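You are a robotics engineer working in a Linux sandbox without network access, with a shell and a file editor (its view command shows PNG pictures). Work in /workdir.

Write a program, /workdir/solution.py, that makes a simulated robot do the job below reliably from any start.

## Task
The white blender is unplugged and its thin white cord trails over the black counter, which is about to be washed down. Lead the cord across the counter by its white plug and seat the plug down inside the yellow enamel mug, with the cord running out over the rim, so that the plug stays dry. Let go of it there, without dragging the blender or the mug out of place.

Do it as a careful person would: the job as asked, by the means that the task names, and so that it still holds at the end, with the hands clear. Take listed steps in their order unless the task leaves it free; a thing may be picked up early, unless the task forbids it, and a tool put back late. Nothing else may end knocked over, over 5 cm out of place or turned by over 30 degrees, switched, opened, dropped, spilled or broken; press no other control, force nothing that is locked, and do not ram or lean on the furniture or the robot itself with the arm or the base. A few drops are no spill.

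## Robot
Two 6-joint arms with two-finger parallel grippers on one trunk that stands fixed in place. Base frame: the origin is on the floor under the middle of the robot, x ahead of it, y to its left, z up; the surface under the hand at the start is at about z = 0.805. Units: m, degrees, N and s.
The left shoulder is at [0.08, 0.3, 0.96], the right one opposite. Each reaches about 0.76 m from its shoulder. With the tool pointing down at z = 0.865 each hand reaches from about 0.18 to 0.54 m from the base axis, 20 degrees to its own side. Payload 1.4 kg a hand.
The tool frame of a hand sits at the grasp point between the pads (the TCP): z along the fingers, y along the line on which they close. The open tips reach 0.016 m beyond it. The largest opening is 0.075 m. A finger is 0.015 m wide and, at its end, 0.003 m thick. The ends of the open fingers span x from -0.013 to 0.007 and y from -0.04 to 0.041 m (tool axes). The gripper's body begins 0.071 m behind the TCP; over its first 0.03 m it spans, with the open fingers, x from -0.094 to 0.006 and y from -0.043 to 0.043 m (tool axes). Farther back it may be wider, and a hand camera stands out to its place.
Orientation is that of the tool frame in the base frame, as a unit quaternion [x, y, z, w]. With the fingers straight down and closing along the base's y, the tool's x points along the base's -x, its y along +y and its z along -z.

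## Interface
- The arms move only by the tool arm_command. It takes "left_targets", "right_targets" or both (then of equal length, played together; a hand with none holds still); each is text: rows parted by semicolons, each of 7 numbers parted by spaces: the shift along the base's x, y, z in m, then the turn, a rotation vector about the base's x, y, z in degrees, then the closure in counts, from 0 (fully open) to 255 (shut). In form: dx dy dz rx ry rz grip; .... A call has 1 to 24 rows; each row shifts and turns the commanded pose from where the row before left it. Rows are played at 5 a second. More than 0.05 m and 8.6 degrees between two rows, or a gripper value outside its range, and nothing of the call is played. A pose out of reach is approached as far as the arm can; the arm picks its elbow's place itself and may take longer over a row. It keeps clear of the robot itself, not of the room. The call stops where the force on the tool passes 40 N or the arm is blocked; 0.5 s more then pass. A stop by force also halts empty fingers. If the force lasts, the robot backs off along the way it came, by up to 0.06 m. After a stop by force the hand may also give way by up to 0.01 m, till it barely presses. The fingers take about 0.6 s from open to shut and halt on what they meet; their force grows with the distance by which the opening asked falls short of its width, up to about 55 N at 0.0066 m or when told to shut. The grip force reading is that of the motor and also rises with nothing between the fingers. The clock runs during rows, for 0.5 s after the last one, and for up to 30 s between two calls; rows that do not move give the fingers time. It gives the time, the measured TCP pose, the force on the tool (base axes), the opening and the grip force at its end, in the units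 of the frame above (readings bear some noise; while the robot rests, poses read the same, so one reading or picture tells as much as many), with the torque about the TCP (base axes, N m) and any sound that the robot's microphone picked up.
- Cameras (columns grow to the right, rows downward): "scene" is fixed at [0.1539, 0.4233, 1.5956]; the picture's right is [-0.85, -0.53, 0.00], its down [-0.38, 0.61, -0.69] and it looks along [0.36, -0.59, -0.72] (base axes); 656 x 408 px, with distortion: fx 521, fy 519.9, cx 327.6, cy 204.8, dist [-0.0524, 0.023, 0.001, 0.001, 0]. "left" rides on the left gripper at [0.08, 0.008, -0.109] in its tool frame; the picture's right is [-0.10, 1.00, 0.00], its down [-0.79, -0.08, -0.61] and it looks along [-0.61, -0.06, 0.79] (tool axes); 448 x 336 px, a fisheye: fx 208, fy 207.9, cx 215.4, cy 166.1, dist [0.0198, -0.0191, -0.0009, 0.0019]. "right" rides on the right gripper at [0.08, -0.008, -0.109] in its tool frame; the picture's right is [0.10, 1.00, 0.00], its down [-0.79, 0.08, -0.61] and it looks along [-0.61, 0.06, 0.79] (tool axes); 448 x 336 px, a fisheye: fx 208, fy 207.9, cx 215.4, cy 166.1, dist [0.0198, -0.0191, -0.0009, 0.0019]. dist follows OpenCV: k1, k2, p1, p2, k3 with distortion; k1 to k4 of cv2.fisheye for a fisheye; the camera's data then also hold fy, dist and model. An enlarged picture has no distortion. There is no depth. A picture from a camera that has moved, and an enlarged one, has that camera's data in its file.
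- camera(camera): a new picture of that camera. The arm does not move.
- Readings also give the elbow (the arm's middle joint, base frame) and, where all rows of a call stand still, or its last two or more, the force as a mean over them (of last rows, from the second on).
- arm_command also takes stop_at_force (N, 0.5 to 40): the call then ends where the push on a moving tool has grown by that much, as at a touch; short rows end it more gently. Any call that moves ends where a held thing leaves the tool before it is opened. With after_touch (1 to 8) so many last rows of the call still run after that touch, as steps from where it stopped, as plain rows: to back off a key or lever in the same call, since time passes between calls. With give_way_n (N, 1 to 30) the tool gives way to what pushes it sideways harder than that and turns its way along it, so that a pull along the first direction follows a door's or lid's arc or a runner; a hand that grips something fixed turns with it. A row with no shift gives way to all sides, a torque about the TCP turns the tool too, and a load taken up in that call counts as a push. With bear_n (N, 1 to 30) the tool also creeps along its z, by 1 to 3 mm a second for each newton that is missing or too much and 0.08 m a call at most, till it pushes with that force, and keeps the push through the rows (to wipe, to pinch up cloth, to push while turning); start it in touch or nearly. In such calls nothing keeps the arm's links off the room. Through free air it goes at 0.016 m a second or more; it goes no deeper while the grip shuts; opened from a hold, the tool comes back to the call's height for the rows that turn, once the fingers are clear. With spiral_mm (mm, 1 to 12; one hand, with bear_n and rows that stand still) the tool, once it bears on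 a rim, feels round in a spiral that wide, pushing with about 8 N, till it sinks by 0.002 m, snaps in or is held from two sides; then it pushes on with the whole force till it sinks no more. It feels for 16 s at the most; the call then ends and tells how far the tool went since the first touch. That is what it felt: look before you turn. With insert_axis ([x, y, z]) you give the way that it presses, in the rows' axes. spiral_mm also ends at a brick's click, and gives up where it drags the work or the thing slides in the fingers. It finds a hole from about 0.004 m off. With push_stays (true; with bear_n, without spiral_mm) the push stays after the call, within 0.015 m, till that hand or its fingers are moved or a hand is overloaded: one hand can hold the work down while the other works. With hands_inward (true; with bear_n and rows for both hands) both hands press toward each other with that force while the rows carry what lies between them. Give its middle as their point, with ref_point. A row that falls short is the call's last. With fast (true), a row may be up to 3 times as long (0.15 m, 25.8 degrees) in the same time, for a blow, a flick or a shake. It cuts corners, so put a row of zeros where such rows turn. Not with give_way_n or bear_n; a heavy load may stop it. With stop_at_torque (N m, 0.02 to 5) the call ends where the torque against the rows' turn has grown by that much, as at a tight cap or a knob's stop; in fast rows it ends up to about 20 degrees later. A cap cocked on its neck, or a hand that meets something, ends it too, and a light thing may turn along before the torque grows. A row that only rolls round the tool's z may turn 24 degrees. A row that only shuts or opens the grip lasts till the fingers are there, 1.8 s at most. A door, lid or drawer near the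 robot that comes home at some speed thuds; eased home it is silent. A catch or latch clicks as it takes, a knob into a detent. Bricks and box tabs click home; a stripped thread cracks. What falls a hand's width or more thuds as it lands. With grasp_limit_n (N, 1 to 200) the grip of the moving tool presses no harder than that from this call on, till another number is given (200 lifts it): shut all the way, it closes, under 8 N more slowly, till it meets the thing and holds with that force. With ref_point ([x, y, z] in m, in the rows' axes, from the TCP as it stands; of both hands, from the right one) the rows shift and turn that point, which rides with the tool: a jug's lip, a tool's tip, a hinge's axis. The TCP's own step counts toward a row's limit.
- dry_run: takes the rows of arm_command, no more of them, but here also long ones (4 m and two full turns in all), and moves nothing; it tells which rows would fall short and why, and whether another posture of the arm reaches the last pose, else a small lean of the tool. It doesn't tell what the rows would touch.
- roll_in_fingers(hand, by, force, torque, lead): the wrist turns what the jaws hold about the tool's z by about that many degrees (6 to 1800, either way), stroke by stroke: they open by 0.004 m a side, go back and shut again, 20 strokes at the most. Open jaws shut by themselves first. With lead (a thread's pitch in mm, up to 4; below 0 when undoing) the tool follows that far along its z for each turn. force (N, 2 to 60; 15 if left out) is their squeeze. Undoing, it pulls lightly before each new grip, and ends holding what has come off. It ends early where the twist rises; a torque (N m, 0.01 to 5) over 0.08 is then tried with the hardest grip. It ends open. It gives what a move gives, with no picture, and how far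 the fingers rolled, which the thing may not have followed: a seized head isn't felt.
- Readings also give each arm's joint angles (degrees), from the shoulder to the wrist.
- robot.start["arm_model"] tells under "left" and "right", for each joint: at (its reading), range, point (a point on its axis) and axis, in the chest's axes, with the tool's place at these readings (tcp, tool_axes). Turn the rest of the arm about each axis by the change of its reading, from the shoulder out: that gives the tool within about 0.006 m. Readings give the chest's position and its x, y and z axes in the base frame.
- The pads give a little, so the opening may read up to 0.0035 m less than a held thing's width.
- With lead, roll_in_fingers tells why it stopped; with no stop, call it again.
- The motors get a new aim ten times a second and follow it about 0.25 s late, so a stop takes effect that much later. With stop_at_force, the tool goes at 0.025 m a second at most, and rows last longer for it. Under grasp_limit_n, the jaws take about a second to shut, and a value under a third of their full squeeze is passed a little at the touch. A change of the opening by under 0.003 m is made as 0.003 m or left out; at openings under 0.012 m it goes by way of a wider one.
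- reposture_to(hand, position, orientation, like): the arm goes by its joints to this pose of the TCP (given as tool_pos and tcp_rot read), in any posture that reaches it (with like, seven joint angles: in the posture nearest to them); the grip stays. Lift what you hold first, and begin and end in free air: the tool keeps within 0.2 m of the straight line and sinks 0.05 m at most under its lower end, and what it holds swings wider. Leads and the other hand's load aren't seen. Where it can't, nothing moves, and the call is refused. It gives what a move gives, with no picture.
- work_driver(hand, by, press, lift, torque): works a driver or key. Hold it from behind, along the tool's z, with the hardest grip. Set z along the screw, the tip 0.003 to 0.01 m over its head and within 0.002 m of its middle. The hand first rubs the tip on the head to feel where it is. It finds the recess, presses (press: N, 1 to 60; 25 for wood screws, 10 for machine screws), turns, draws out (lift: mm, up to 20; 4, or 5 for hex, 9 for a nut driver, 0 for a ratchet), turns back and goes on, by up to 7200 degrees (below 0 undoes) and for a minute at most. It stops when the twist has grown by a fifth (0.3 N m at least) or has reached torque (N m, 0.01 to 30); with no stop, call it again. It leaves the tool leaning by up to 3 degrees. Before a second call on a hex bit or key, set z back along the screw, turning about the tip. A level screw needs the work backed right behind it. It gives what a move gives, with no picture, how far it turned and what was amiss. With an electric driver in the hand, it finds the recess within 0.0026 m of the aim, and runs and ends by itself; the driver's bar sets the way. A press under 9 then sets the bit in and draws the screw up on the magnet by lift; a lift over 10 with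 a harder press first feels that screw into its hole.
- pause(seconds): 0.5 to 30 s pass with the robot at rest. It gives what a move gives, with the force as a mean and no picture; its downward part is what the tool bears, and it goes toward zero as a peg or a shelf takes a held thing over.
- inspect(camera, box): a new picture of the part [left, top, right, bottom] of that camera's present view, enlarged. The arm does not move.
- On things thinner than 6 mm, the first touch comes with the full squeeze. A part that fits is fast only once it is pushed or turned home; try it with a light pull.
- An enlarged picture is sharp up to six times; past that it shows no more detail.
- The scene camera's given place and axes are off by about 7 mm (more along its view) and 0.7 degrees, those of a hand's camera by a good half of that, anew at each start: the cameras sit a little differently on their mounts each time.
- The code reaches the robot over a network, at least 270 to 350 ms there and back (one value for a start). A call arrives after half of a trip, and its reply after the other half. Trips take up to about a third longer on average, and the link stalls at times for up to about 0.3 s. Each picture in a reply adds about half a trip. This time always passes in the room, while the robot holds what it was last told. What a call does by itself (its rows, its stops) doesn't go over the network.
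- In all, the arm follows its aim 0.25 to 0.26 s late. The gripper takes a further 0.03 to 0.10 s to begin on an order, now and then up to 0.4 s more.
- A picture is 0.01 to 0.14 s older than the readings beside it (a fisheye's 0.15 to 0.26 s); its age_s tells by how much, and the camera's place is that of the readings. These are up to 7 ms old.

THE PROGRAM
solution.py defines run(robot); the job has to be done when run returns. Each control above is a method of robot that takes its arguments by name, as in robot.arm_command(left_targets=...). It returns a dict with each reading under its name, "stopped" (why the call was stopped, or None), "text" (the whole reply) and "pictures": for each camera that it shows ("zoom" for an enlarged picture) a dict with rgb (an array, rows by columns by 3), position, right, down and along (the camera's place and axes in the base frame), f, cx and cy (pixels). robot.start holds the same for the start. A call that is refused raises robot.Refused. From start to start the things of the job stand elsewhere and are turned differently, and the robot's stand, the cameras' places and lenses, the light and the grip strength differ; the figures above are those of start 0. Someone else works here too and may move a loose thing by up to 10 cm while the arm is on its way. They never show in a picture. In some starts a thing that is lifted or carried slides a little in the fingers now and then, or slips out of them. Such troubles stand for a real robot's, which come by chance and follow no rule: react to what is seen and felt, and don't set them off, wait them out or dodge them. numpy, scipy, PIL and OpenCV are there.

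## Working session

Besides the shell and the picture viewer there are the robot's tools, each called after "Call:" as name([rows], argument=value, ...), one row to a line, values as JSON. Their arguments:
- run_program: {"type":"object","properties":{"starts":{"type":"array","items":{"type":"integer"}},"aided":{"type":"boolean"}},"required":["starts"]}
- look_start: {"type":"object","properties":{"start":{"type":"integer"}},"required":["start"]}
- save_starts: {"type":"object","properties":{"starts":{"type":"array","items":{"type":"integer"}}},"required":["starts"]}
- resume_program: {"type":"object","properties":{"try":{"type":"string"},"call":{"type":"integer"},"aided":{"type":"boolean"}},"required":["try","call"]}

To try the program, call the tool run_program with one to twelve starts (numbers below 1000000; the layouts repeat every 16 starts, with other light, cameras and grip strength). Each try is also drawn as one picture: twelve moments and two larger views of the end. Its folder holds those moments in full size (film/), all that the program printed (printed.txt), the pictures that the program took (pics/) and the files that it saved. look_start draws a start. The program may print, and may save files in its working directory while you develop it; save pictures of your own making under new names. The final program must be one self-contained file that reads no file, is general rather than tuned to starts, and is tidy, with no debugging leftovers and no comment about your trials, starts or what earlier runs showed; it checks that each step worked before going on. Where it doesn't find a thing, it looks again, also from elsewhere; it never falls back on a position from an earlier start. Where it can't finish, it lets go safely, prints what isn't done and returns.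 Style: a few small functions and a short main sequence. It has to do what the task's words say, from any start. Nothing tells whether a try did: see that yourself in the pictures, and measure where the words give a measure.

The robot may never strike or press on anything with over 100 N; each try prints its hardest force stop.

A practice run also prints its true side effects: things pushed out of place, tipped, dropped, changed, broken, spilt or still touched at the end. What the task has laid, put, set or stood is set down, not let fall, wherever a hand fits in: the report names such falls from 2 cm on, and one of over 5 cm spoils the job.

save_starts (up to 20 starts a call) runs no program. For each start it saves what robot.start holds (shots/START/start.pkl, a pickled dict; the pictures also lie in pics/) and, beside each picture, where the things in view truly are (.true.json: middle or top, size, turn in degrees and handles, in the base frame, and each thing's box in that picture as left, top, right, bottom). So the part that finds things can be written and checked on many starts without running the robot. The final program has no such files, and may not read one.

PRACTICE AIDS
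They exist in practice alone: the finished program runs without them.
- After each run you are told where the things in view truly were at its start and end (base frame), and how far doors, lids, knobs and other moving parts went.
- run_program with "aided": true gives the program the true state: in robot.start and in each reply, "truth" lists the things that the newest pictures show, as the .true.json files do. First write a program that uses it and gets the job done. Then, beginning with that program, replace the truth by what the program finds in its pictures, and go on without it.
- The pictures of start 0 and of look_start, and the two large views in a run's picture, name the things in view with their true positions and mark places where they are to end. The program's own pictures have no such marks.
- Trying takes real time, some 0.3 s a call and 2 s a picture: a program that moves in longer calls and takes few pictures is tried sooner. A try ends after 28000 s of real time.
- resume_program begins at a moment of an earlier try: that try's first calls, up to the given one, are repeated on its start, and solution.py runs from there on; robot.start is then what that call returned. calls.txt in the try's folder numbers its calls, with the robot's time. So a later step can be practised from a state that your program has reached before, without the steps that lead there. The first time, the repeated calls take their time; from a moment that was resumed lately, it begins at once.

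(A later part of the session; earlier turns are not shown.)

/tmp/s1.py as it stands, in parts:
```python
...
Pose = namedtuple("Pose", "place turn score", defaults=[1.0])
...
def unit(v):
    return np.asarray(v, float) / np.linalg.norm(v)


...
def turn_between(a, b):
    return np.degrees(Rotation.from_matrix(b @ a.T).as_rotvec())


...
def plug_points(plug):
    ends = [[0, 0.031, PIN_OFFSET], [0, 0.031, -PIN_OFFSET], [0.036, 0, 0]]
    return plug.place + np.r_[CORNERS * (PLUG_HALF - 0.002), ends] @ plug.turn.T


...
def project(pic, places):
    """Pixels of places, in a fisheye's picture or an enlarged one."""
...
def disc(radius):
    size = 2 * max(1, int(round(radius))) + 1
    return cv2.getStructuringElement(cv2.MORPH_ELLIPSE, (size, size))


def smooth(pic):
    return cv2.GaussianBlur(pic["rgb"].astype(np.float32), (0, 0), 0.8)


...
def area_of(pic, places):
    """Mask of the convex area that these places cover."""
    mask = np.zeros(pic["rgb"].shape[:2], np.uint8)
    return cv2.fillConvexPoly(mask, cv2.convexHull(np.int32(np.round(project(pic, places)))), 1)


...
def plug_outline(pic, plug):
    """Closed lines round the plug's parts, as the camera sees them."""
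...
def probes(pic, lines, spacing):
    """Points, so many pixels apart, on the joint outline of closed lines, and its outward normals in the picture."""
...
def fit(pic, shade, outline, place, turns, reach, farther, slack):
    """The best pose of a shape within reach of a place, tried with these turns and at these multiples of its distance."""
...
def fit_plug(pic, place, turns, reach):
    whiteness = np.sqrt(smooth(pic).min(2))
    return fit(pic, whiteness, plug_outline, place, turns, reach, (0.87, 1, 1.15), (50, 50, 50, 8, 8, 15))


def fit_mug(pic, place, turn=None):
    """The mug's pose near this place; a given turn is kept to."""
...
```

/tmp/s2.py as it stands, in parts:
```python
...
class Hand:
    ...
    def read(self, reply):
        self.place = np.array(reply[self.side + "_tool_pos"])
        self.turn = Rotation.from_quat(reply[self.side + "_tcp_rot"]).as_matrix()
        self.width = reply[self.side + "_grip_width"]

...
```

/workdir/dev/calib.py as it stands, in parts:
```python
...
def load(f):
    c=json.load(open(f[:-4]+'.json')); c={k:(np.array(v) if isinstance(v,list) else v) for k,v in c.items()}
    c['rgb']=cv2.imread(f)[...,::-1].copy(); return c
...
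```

View /workdir/viz/a.png

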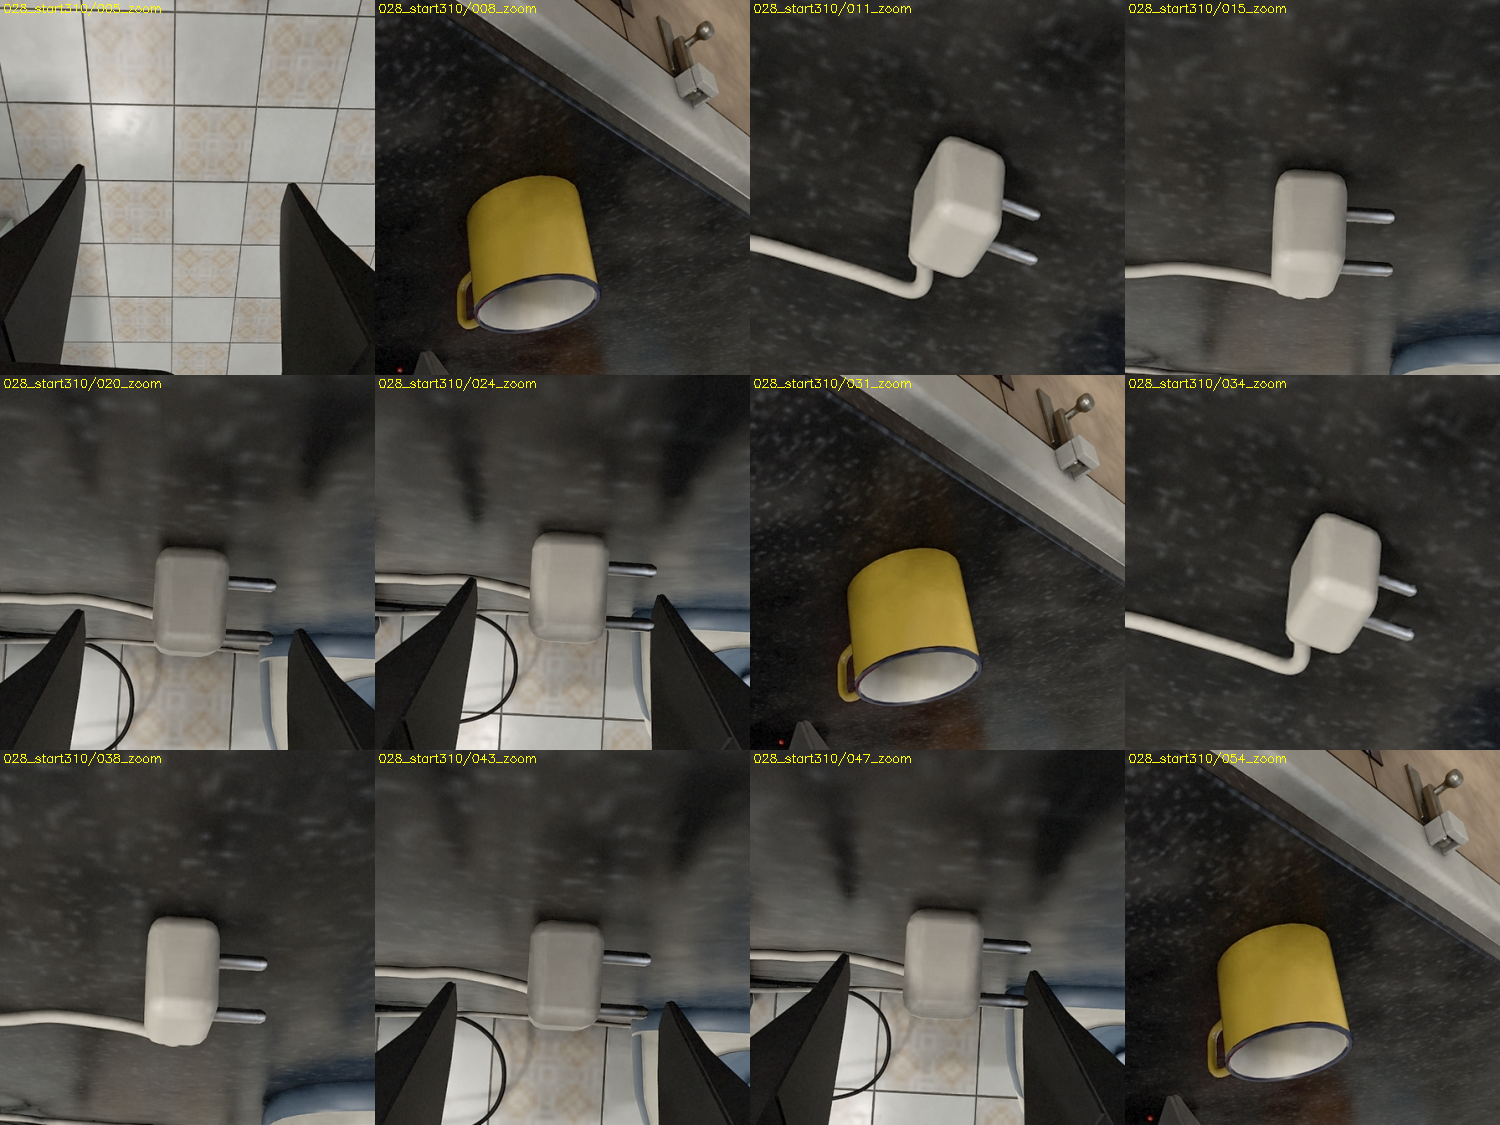

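```bash
cd /workdir && grep -v appr runs/029_start310/log.txt | cut -c1-150 | head -42; cat dev/t7.py; diff dev/bak1/s3.py dev/s3.py | grep -n "score" 
```

```text
cal right [-0.3  0.6  2. ]
mug [0.53  0.161 0.861] [-2.  1.  0.] 0.94
plug [ 0.642 -0.07   0.804] [-3.  1.  2.] 0.98
rooms [(0.075, 0, 48, 131), (0.046, 0, 48, 143), (0.046, 22, 44, 174)]
plug [ 0.651 -0.07   0.806] [-4.  1.  1.] 0.98
plug [ 0.655 -0.068  0.811] [-3.  3.  1.] 0.80
tilt 48 miss [-7.7  2.8 21.1] rot [-0.2 -3.   0.3]
plug [ 0.663 -0.068  0.814] [-6.  2. -1.] 0.59
TROUBLE the plug is not where it was
SNAP trouble [ 0.668 -0.065  0.825] [0.1 1.5 7.2] 0.0752 | ([0.65, -0.053, 0.822], [0.805, 0.839]) ([0.569, 0.177, 0.845], 3.0, 0)
mug [0.529 0.16  0.862] [-1.  1.  0.] 0.94
plug [ 0.642 -0.069  0.805] [-3. -0.  3.] 0.98
rooms [(0.075, 0, 48, 130), (0.046, 0, 48, 142), (0.046, 22, 42, 175)]
plug [ 0.651 -0.07   0.806] [-4.  0.  1.] 0.99
plug [ 0.655 -0.068  0.811] [-3.  3.  1.] 0.86
tilt 48 miss [-7.3  3.2 19.3] rot [-0.3 -3.3  0.2]
plug [ 0.652 -0.067  0.816] [-4. -0. -1.] 0.52
TROUBLE the plug is not where it was
SNAP trouble [ 0.667 -0.065  0.826] [0.  1.3 7.4] 0.0752 | ([0.65, -0.053, 0.822], [0.805, 0.839]) ([0.569, 0.177, 0.845], 3.0, 0)
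mug [0.53  0.161 0.862] [-1.  1. -0.] 0.93
plug [ 0.643 -0.069  0.804] [-3.  0.  3.] 0.98
rooms [(0.075, 0, 48, 131), (0.046, 0, 48, 143), (0.046, 22, 44, 174)]
plug [ 0.651 -0.07   0.806] [-4.  0.  1.] 0.98
plug [ 0.655 -0.068  0.811] [-3.  3.  1.] 0.85
tilt 48 miss [-8.1  2.3 20.6] rot [-0.1 -3.3  0.3]
plug [ 0.65  -0.067  0.817] [-5. -2. -1.] 0.52
TROUBLE the plug is not where it was
SNAP trouble [ 0.667 -0.064  0.826] [-1.2  1.6  7.9] 0.0752 | ([0.65, -0.053, 0.822], [0.805, 0.839]) ([0.569, 0.177, 0.845], 3.0, 0)
mug [0.53  0.161 0.862] [-2.  1.  0.] 0.94
plug [ 0.642 -0.069  0.804] [-3.  0.  3.] 0.97
rooms [(0.075, 0, 48, 131), (0.046, 0, 48, 143), (0.046, 22, 42, 176)]
plug [ 0.651 -0.07   0.806] [-4.  1.  2.] 0.99
plug [ 0.655 -0.068  0.812] [-3.  3.  1.] 0.80
tilt 48 miss [-7.9  2.3 20. ] rot [-0.2 -2.8  0.2]
plug [ 0.651 -0.067  0.817] [-5. -0. -1.] 0.55
TROUBLE the plug is not where it was
SNAP trouble [ 0.667 -0.065  0.825] [-0.9  1.4  7.6] 0.0752 | ([0.65, -0.053, 0.822], [0.805, 0.839]) ([0.569, 0.177, 0.845], 3.0, 0)
mug [0.529 0.161 0.863] [-1.  1. -0.] 0.93
plug [ 0.642 -0.069  0.805] [-3.  1.  3.] 0.98
rooms [(0.075, 0, 48, 130), (0.046, 0, 48, 142), (0.046, 22, 44, 174)]
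plug [ 0.651 -0.07   0.806] [-4.  0.  1.] 0.99
plug [ 0.655 -0.068  0.811] [-3.  3.  1.] 0.85
import pickle,time,sys,glob,re
from multiprocessing import Pool
exec(open('dev/s1.py').read())
cv2.setNumThreads(1)
np.set_printoptions(precision=1,suppress=True,linewidth=200)
REFIT=sys.argv[1]!='show'
def one(f):
    pic,place,turn,old=pickle.load(open(f,'rb')); kind=f.split('_')[-1][:-4]; t=time.time(); r=Pose(*old)
    ol=mug_outline if kind in('mug','cord') else plug_outline
    if REFIT: r=fit_mug(pic,place,turn) if ol is mug_outline else fit_plug(pic,place,*turn)
    im=(255*(pic['rgb'][...,::-1]/255.)**0.7).astype(np.uint8).copy()
    for p in project(pic,probes(pic,ol(pic,r),7)[0]): cv2.circle(im,(int(round(p[0])),int(round(p[1]))),1,(0,0,255),-1)
    im=cv2.resize(im,(S,S),interpolation=cv2.INTER_AREA); nm=f[5:].replace('_start','/').replace('.pkl','')
    cv2.putText(im,f'{nm} {r.score:.2f}',(2,12),0,0.42,(0,255,255),1)
    d=(r.place-old[0])*1000; a=turn_between(old[1],r.turn)
    return nm,old[2],r.score,d,a,time.time()-t,im
fs=[f for a in sys.argv[3:] for f in sorted(glob.glob('runs/'+a))]; C=int(sys.argv[2]); S=min(1500//C,330)
if __name__=='__main__':
    R=Pool(2).map(one,fs); mode=sys.argv[1]
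    L=[r for r in R if mode!='bad' or r[1]<=0.7 or r[2]<0.7 or np.linalg.norm(r[3])>4][:C*4]
    if REFIT:
        print('n',len(R),'old/new',np.mean([r[1] for r in R]).round(2),np.mean([r[2] for r in R]).round(2),'t',round(max(r[5] for r in R),1))
        for r in L: print(r[0],f'{r[1]:.2f}>{r[2]:.2f}',r[3],r[4])
    ims=[r[6] for r in L]
    while len(ims)%C or not ims: ims.append(np.zeros((S,S,3),np.uint8))
    cv2.imwrite('viz/a.png',np.vstack([np.hstack(ims[k:k+C]) for k in range(0,len(ims),C)]))
8:<     if plug.score > 0.65 and abs(plug.place[2] - place[2]) < 0.04:
10:>     if plug.score > 0.6 and abs(plug.place[2] - place[2]) < 0.04:
21:>     if plug.score > 0.65 and abs(plug.place[2] - place[2]) < 0.04 and abs(plug.turn[2, 0]) < 0.6:
```

```bash
cd /workdir && python3 dev/t7.py show 5 '029_start310/k0[012]*_plug.pkl' && cat > dev/t12.py <<'E'
import pickle,glob,sys,numpy as np
np.set_printoptions(precision=1,suppress=True,linewidth=200)
rows=[]
for d in sorted(glob.glob('runs/02[23]_start*')):
    fs=sorted(glob.glob(d+'/k*_plug.pkl')); L=[]
    for f in fs:
        pic,place,(turns,reach),res=pickle.load(open(f,'rb'))
        if reach==0.012:
            v=(place-pic['position']); v/=np.linalg.norm(v); dd=(res[0]-place)*1000
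            L.append(f'{res[2]:.2f} d{dd@v:+.1f} x{np.linalg.norm(dd-(dd@v)*v):.1f} el{np.degrees(np.arcsin(-v[2])):.0f}')
    print(d[9:],' | '.join(L))
E
python3 dev/t12.py
```

```text
start100 0.99 d-0.1 x2.3 el39 | 0.98 d-0.2 x0.7 el39
start101 0.95 d-1.9 x2.3 el26 | 0.95 d+0.6 x0.7 el25
start102 0.91 d+1.7 x5.7 el14 | 0.86 d-3.8 x2.7 el10
start103 0.99 d+1.0 x2.9 el22 | 0.98 d+0.3 x0.7 el20
start104 0.99 d-0.2 x5.7 el38 | 0.98 d-0.5 x1.3 el38
start105 0.95 d-0.5 x1.9 el28 | 0.93 d-0.8 x0.2 el27
start106 0.94 d+1.4 x5.5 el26 | 0.90 d-0.7 x1.5 el24
start107 0.97 d-0.4 x1.9 el28 | 0.96 d-0.0 x0.4 el26
start108 0.94 d-1.3 x7.2 el32 | 0.90 d-0.8 x0.9 el30
start109 0.95 d-1.5 x2.0 el16 | 0.85 d-2.7 x0.6 el13
start110 0.99 d-0.5 x1.9 el25 | 0.97 d+0.0 x0.8 el24
start111 0.99 d+0.7 x1.7 el21 | 0.95 d-0.3 x0.4 el18
start200 0.98 d+0.5 x5.5 el37 | 0.98 d-0.3 x0.9 el36
start201 0.97 d-0.3 x1.0 el32 | 0.93 d-0.2 x0.1 el31
start202 0.92 d+1.0 x4.9 el25 | 0.89 d-0.4 x1.3 el24
start203 0.95 d-0.9 x2.9 el30 | 0.93 d+0.4 x0.6 el29
start204 0.95 d-0.5 x6.5 el33 | 0.93 d-0.7 x1.2 el32
start205 0.91 d-2.0 x1.9 el17 | 0.92 d+1.1 x0.4 el15
start206 0.99 d-0.1 x1.6 el24 | 0.96 d-0.2 x0.8 el22
start207 0.99 d+1.4 x2.1 el19 | 0.96 d-0.4 x0.5 el16
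```

View /workdir/viz/a.png

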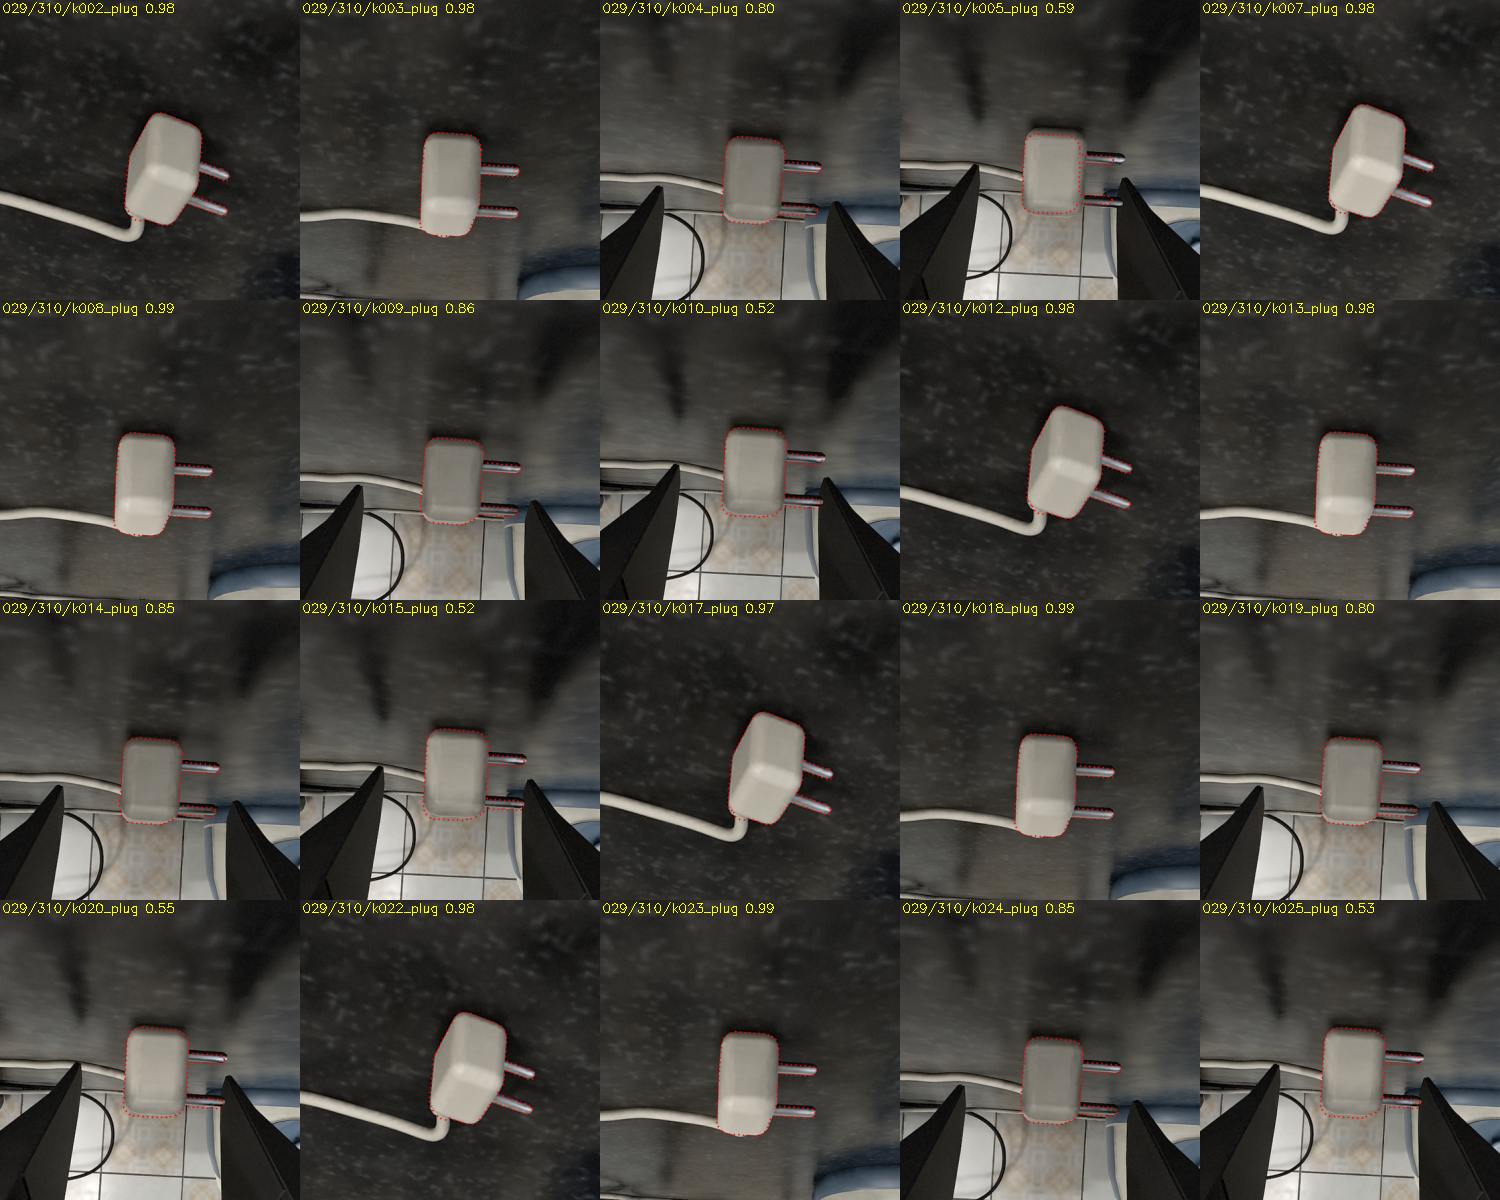

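```bash
cd /workdir && cat > dev/t13.py <<'E'
import pickle,glob,sys
from multiprocessing import Pool
exec(open('dev/s1.py').read())
cv2.setNumThreads(1)
np.set_printoptions(precision=1,suppress=True,linewidth=200)
E0=Edges
def mkE(p,rev):
    class E(E0):
        def __init__(s,shade,blur):
            s.slopes=np.gradient(cv2.GaussianBlur(shade,(0,0),max(1.0,blur)))[::-1]; s.clear=0.25*np.percentile(np.hypot(*s.slopes),p)+1e-9
        def __call__(s,pixels,normals):
            at=np.moveaxis(pixels,-1,0)[::-1]
            fall=-sum(normals[...,k]*map_coordinates(s.slopes[k],at,order=1) for k in (0,1))/s.clear
            return np.maximum(fall,-rev*fall)
    return E
V=[(99.5,.5,(0.87,1,1.15),(50,50,50,8,8,15)),(99.5,.5,(1,),(2,2,2,3,3,3)),(98,.5,(1,),(2,2,2,3,3,3)),(98,1,(1,),(2,2,2,3,3,3)),(97,.8,(1,),(2,2,2,3,3,3))]
def one(f):
    global Edges
    pic,place,(turns,reach),res=pickle.load(open(f,'rb'))
    if reach!=0.012: return
    v=unit(place-pic['position']); out=[]
    for p,rev,far,slack in V:
        Edges=mkE(p,rev)
        r=fit(pic,np.sqrt(smooth(pic).min(2)),plug_outline,place,turns,reach,far,slack); dd=(r.place-place)*1000
        out.append(f'{r.score:.2f} d{dd@v:+5.1f} y{dd[1]:+4.1f} z{dd[2]:+4.1f}')
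    return f[9:].replace('_plug.pkl','')+'  '+' | '.join(out)
if __name__=='__main__':
    fs=[f for a in sys.argv[1:] for f in sorted(glob.glob('runs/'+a))]
    for l in Pool(2).map(one,fs):
        if l: print(l)
E
python3 dev/t13.py '029_start310/k0[012]*_plug.pkl' '022_start10[29]/*_plug.pkl' '023_start20[57]/*_plug.pkl' '022_start10[08]/*_plug.pkl'
```

```text
start310/k004  0.80 d +3.2 y+1.8 z+4.9 | 0.77 d +2.4 y+1.6 z+5.1 | 0.85 d +2.7 y+1.7 z+5.0 | 0.90 d +3.3 y+2.1 z+4.6 | 0.91 d +4.0 y+2.0 z+4.4
start310/k005  0.59 d +6.9 y+0.8 z+2.8 | 0.67 d -1.3 y+1.2 z+3.7 | 0.70 d -0.4 y+1.0 z+3.5 | 0.92 d -1.9 y+1.8 z+3.4 | 0.86 d -0.3 y+1.6 z+2.7
start310/k009  0.86 d +2.3 y+1.8 z+5.1 | 0.86 d +1.8 y+1.7 z+5.2 | 0.89 d +2.0 y+1.7 z+5.2 | 0.89 d +2.5 y+2.0 z+4.8 | 0.90 d +1.8 y+1.7 z+5.3
start310/k010  0.52 d -4.2 y+1.1 z+4.9 | 0.58 d -1.5 y+1.4 z+3.7 | 0.66 d +0.4 y+1.1 z+2.4 | 0.86 d -0.1 y+2.0 z+2.5 | 0.86 d +0.0 y+1.5 z+2.5
start310/k014  0.85 d +3.4 y+1.3 z+5.0 | 0.85 d +2.6 y+1.1 z+5.1 | 0.89 d +2.8 y+1.2 z+5.1 | 0.93 d +3.4 y+1.5 z+4.7 | 0.93 d +2.8 y+1.2 z+5.1
start310/k015  0.52 d -6.4 y+1.1 z+5.4 | 0.60 d -1.9 y+1.3 z+3.7 | 0.71 d -0.4 y+1.0 z+3.3 | 0.89 d -0.9 y+1.0 z+3.5 | 0.87 d -0.9 y+0.9 z+3.4
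start310/k019  0.80 d +2.6 y+1.5 z+5.5 | 0.79 d +1.9 y+1.3 z+5.6 | 0.81 d +2.3 y+1.3 z+5.6 | 0.91 d +2.9 y+1.5 z+5.1 | 0.93 d +3.3 y+1.6 z+5.0
start310/k020  0.55 d -5.4 y+1.3 z+5.2 | 0.57 d -2.0 y+1.6 z+4.0 | 0.78 d -0.2 y+1.7 z+2.4 | 0.92 d -0.5 y+2.1 z+2.8 | 0.84 d -0.6 y+1.3 z+2.8
start310/k024  0.85 d +2.7 y+1.7 z+5.1 | 0.86 d +2.2 y+1.7 z+5.2 | 0.88 d +2.6 y+1.7 z+5.1 | 0.88 d +2.8 y+1.9 z+4.8 | 0.92 d +2.2 y+1.7 z+5.2
start310/k025  0.53 d -4.5 y+0.6 z+4.8 | 0.62 d +0.1 y+0.8 z+2.2 | 0.80 d +0.4 y+1.0 z+2.2 | 0.90 d -0.4 y+1.1 z+2.5 | 0.90 d -0.2 y+1.1 z+2.5
start310/k029  0.85 d +2.7 y+1.7 z+5.4 | 0.86 d +2.0 y+1.6 z+5.5 | 0.91 d +2.7 y+1.7 z+5.4 | 0.86 d +3.4 y+1.9 z+4.9 | 0.94 d +2.3 y+1.7 z+5.4
start102/k004  0.91 d +2.4 y+2.5 z+4.6 | 0.89 d +1.1 y+2.6 z+4.7 | 0.93 d +0.8 y+2.5 z+4.8 | 0.93 d +0.8 y+2.5 z+4.8 | 0.93 d +0.8 y+2.5 z+4.8
start102/k005  0.84 d -3.7 y+1.0 z+3.0 | 0.74 d -4.0 y+1.1 z+4.2 | 0.78 d -3.7 y+1.8 z+3.6 | 0.92 d -3.5 y+1.8 z+3.4 | 0.92 d -3.6 y+1.8 z+3.4
start109/k004  0.93 d -1.2 y-0.2 z-1.5 | 0.93 d -1.0 y-0.1 z-1.6 | 0.98 d -0.8 y-0.1 z-1.7 | 0.96 d -0.9 y-0.1 z-1.7 | 0.97 d -0.8 y-0.1 z-1.7
start109/k005  0.84 d -2.3 y+0.1 z+1.2 | 0.80 d -2.0 y-0.1 z+0.9 | 0.81 d -1.2 y-0.1 z+0.5 | 0.80 d -1.0 y-0.0 z+0.2 | 0.81 d -1.2 y-0.1 z+0.5
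start205/k004  0.92 d -2.3 y-0.5 z-1.1 | 0.93 d -1.7 y-0.5 z-1.3 | 0.93 d -1.8 y-0.5 z-1.3 | 0.95 d -1.7 y-0.5 z-1.4 | 0.95 d -1.7 y-0.5 z-1.4
start205/k005  0.93 d +1.0 y+0.4 z-0.5 | 0.92 d +0.0 y+0.3 z-0.9 | 0.92 d +0.0 y+0.3 z-0.9 | 0.92 d +0.0 y+0.3 z-0.9 | 0.92 d +0.0 y+0.3 z-0.9
start207/k004  0.98 d +1.4 y-0.2 z-2.4 | 0.98 d +1.3 y-0.2 z-2.4 | 0.98 d +1.3 y-0.2 z-2.4 | 0.98 d +1.3 y-0.2 z-2.4 | 0.98 d +1.3 y-0.2 z-2.4
start207/k005  0.97 d -0.4 y-0.1 z-0.3 | 0.97 d -0.4 y-0.1 z-0.3 | 0.96 d -0.3 y-0.1 z-0.3 | 0.96 d -0.3 y-0.1 z-0.3 | 0.96 d -0.3 y-0.1 z-0.3
start100/k004  0.99 d -0.0 y+0.5 z+1.7 | 0.99 d -0.1 y+0.5 z+1.8 | 1.00 d -0.0 y+0.5 z+1.7 | 1.00 d -0.0 y+0.5 z+1.7 | 1.00 d -0.0 y+0.5 z+1.7
start100/k005  0.98 d -0.2 y+0.3 z+0.6 | 0.98 d -0.3 y+0.3 z+0.6 | 0.98 d -0.3 y+0.3 z+0.6 | 0.99 d -0.3 y+0.3 z+0.6 | 0.99 d -0.3 y+0.3 z+0.6
start108/k004  0.95 d -1.3 y+6.9 z+2.6 | 0.95 d -1.1 y+6.9 z+2.5 | 0.96 d -1.0 y+6.9 z+2.5 | 0.96 d -1.0 y+6.9 z+2.4 | 0.97 d -0.9 y+6.9 z+2.4
start108/k005  0.91 d -0.8 y+0.9 z+0.4 | 0.90 d -0.6 y+0.9 z+0.3 | 0.91 d -0.6 y+0.9 z+0.2 | 0.91 d -0.8 y+0.9 z+0.4 | 0.92 d -0.8 y+0.9 z+0.4
```

```bash
cd /workdir && cat > dev/t14.py <<'E'
import pickle,glob,sys
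from multiprocessing import Pool
src=open('dev/t13.py').read()
exec(src[:src.index('V=[')])
V=[(99.5,.5),(98,.5),(98,.8),(98,1),(99,1)]
def one(f):
    global Edges
    pic,place,(turns,reach),res=pickle.load(open(f,'rb'))
    if reach!=0.012: return
    # paint the plug out with counter texture mirrored from above it
    rgb=pic['rgb'].copy(); m=cv2.dilate(area_of(pic,plug_points(Pose(*res))),disc(16))
    gone={**pic,'rgb':cv2.inpaint(rgb,m,5,cv2.INPAINT_TELEA)}
    noise=np.roll(rgb.astype(np.float32)-cv2.GaussianBlur(rgb.astype(np.float32),(0,0),6),len(rgb)//3,0)
    gone['rgb']=np.uint8(np.clip(gone['rgb']+m[...,None]*np.clip(noise,-25,25),0,255))
    out=[]
    for p,rev in V:
        Edges=mkE(p,rev)
        out.append([fit(q,np.sqrt(smooth(q).min(2)),plug_outline,place,turns,reach,[1],(2,2,2,3,3,3)).score for q in (pic,gone)])
    return out
if __name__=='__main__':
    fs=[f for a in sys.argv[1:] for f in sorted(glob.glob('runs/'+a))]
    R=np.array([l for l in Pool(2).map(one,fs) if l])
    for k,v in enumerate(V): print(v,len(R),'there min/p10',R[:,k,0].min().round(2),np.percentile(R[:,k,0],10).round(2),'gone p50/max',np.median(R[:,k,1]).round(2),R[:,k,1].max().round(2))
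E
python3 dev/t14.py '029_start310/k*_plug.pkl' '02[2367]_start*/*_plug.pkl'
```

```text
(99.5, 0.5) 111 there min/p10 0.5 0.79 gone p50/max 0.18 0.46
(98, 0.5) 111 there min/p10 0.66 0.81 gone p50/max 0.33 0.69
(98, 0.8) 111 there min/p10 0.72 0.88 gone p50/max 0.34 0.71
(98, 1) 111 there min/p10 0.7 0.9 gone p50/max 0.37 0.7
(99, 1) 111 there min/p10 0.73 0.84 gone p50/max 0.25 0.64
```

```bash
cd /workdir && sed -i 's/^V=\[(99.5,.5),(98,.5).*/V=[(99.5,1),(99,.8),(99,1)]/' dev/t14.py && python3 dev/t14.py '029_start310/k*_plug.pkl' '02[2367]_start*/*_plug.pkl' && cat > dev/t15.py <<'E'
import pickle,glob,sys
from multiprocessing import Pool
src=open('dev/t13.py').read()
exec(src[:src.index('V=[')])
V=[(99.5,.5),(99,.8),(99,1)]
def one(f):
    global Edges
    pic,place,turn,res=pickle.load(open(f,'rb')); kind=f.split('_')[-1][:-4]
    if kind=='cord': return
    if kind=='plug': kind+=str(turn[1])
    out=[]
    for p,rev in V:
        Edges=mkE(p,rev)
        r=fit_mug(pic,place,turn) if kind=='mug' else fit_plug(pic,place,*turn)
        out.append(r)
    return f,kind,[(r.score,np.linalg.norm(r.place-out[0].place)*1000,np.linalg.norm(turn_between(r.turn,out[0].turn))) for r in out]
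if __name__=='__main__':
    fs=[f for a in sys.argv[1:] for f in sorted(glob.glob('runs/'+a))]
    R=[l for l in Pool(2).map(one,fs,4) if l]; pickle.dump(R,open('/tmp/t15.pkl','wb'))
    for kind in sorted({r[1] for r in R}):
        A=np.array([r[2] for r in R if r[1]==kind]); good=A[:,0,0]>.62
        print(kind,len(A),'good',good.sum())
        for k,v in enumerate(V):
            G=A[good,k]; print('   ',v,'min/p10',G[:,0].min().round(2),np.percentile(G[:,0],10).round(2),'dpos p90/max',np.percentile(G[:,1],[90,100]),'drot',np.percentile(G[:,2],[90,100]),'bad',np.sort(A[~good,k,0].round(2))[::-1][:8].tolist())
E
time python3 dev/t15.py '02[2367]_start*/k*.pkl'
```

```text
(99.5, 1) 111 there min/p10 0.67 0.8 gone p50/max 0.19 0.6
(99, 0.8) 111 there min/p10 0.73 0.81 gone p50/max 0.23 0.6
(99, 1) 111 there min/p10 0.73 0.84 gone p50/max 0.25 0.64
held 122 good 110
    (99.5, 0.5) min/p10 0.62 0.72 dpos p90/max [0. 0.] drot [0. 0.] bad [0.61, 0.61, 0.61, 0.6, 0.6, 0.59, 0.59, 0.58]
    (99, 0.8) min/p10 0.62 0.8 dpos p90/max [2.  8.1] drot [ 4.8 31.6] bad [0.88, 0.72, 0.67, 0.62, 0.62, 0.62, 0.62, 0.6]
    (99, 1) min/p10 0.62 0.8 dpos p90/max [ 2.9 10.5] drot [ 7.3 33. ] bad [0.9, 0.81, 0.72, 0.64, 0.63, 0.62, 0.62, 0.61]
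mug 190 good 185
    (99.5, 0.5) min/p10 0.74 0.86 dpos p90/max [0. 0.] drot [0. 0.] bad [0.56, 0.56, 0.46, 0.45, 0.44]
    (99, 0.8) min/p10 0.74 0.87 dpos p90/max [0.5 7.4] drot [0.1 2.2] bad [0.57, 0.57, 0.49, 0.49, 0.46]
    (99, 1) min/p10 0.74 0.87 dpos p90/max [0.8 7.5] drot [0.2 2.2] bad [0.57, 0.56, 0.5, 0.5, 0.44]
plug0.006 79 good 59
    (99.5, 0.5) min/p10 0.64 0.72 dpos p90/max [0. 0.] drot [0. 0.] bad [0.57, 0.56, 0.51, 0.51, 0.51, 0.48, 0.46, 0.46]
    (99, 0.8) min/p10 0.66 0.73 dpos p90/max [0.6 2.2] drot [0.6 3. ] bad [0.58, 0.56, 0.55, 0.54, 0.53, 0.51, 0.5, 0.49]
    (99, 1) min/p10 0.67 0.74 dpos p90/max [0.7 2.2] drot [1.1 3. ] bad [0.58, 0.57, 0.56, 0.55, 0.54, 0.54, 0.5, 0.47]
plug0.012 97 good 97
    (99.5, 0.5) min/p10 0.7 0.91 dpos p90/max [0. 0.] drot [0. 0.] bad []
    (99, 0.8) min/p10 0.73 0.92 dpos p90/max [ 0.2 11.2] drot [0.6 7.5] bad []
    (99, 1) min/p10 0.71 0.93 dpos p90/max [ 0.3 11.1] drot [0.7 7.2] bad []
plug0.024 56 good 48
    (99.5, 0.5) min/p10 0.64 0.91 dpos p90/max [0. 0.] drot [0. 0.] bad [0.48, 0.48, 0.47, 0.46, 0.44, 0.38, 0.35, 0.35]
    (99, 0.8) min/p10 0.6 0.92 dpos p90/max [0.2 0.8] drot [0.5 9.5] bad [0.54, 0.53, 0.53, 0.53, 0.53, 0.5, 0.45, 0.41]
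    (99, 1) min/p10 0.62 0.93 dpos p90/max [0.2 0.6] drot [0.9 4.7] bad [0.59, 0.58, 0.55, 0.53, 0.53, 0.52, 0.51, 0.5]
real	4m0.443s
user	7m34.876s
sys	0m14.094s
```

```bash
cd /workdir && cat > dev/t16.py <<'E'
import pickle,glob,sys
src=open('dev/t13.py').read()
exec(src[:src.index('V=[')])
R=pickle.load(open('/tmp/t15.pkl','rb'))
L=[r for r in R if r[1] in('held','plug0.012') and (r[2][1][1]>4 or r[2][1][2]>12) and r[2][1][0]>.6][:10]
ims=[]
for f,kind,_ in L:
    pic,place,turn,res=pickle.load(open(f,'rb')); im=(255*(pic['rgb'][...,::-1]/255.)**0.7).astype(np.uint8).copy(); t=''
    for (p,rev),c in (((99.5,.5),(0,0,255)),((99,.8),(0,255,0))):
        Edges=mkE(p,rev); r=fit_plug(pic,place,*turn); t+=f' {r.score:.2f}'
        for q in project(pic,probes(pic,plug_outline(pic,r),7)[0]): cv2.circle(im,(int(round(q[0])),int(round(q[1]))),1,c,-1)
    im=cv2.resize(im,(370,370),interpolation=cv2.INTER_AREA); cv2.putText(im,f[5:].replace('_start','/')[:-4]+t,(2,12),0,0.45,(0,255,255),1); ims.append(im)
while len(ims)%4: ims.append(np.zeros((370,370,3),np.uint8))
cv2.imwrite('viz/a.png',np.vstack([np.hstack(ims[k:k+4]) for k in range(0,len(ims),4)]))
E
python3 dev/t16.py
```

```text
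(no output)
```

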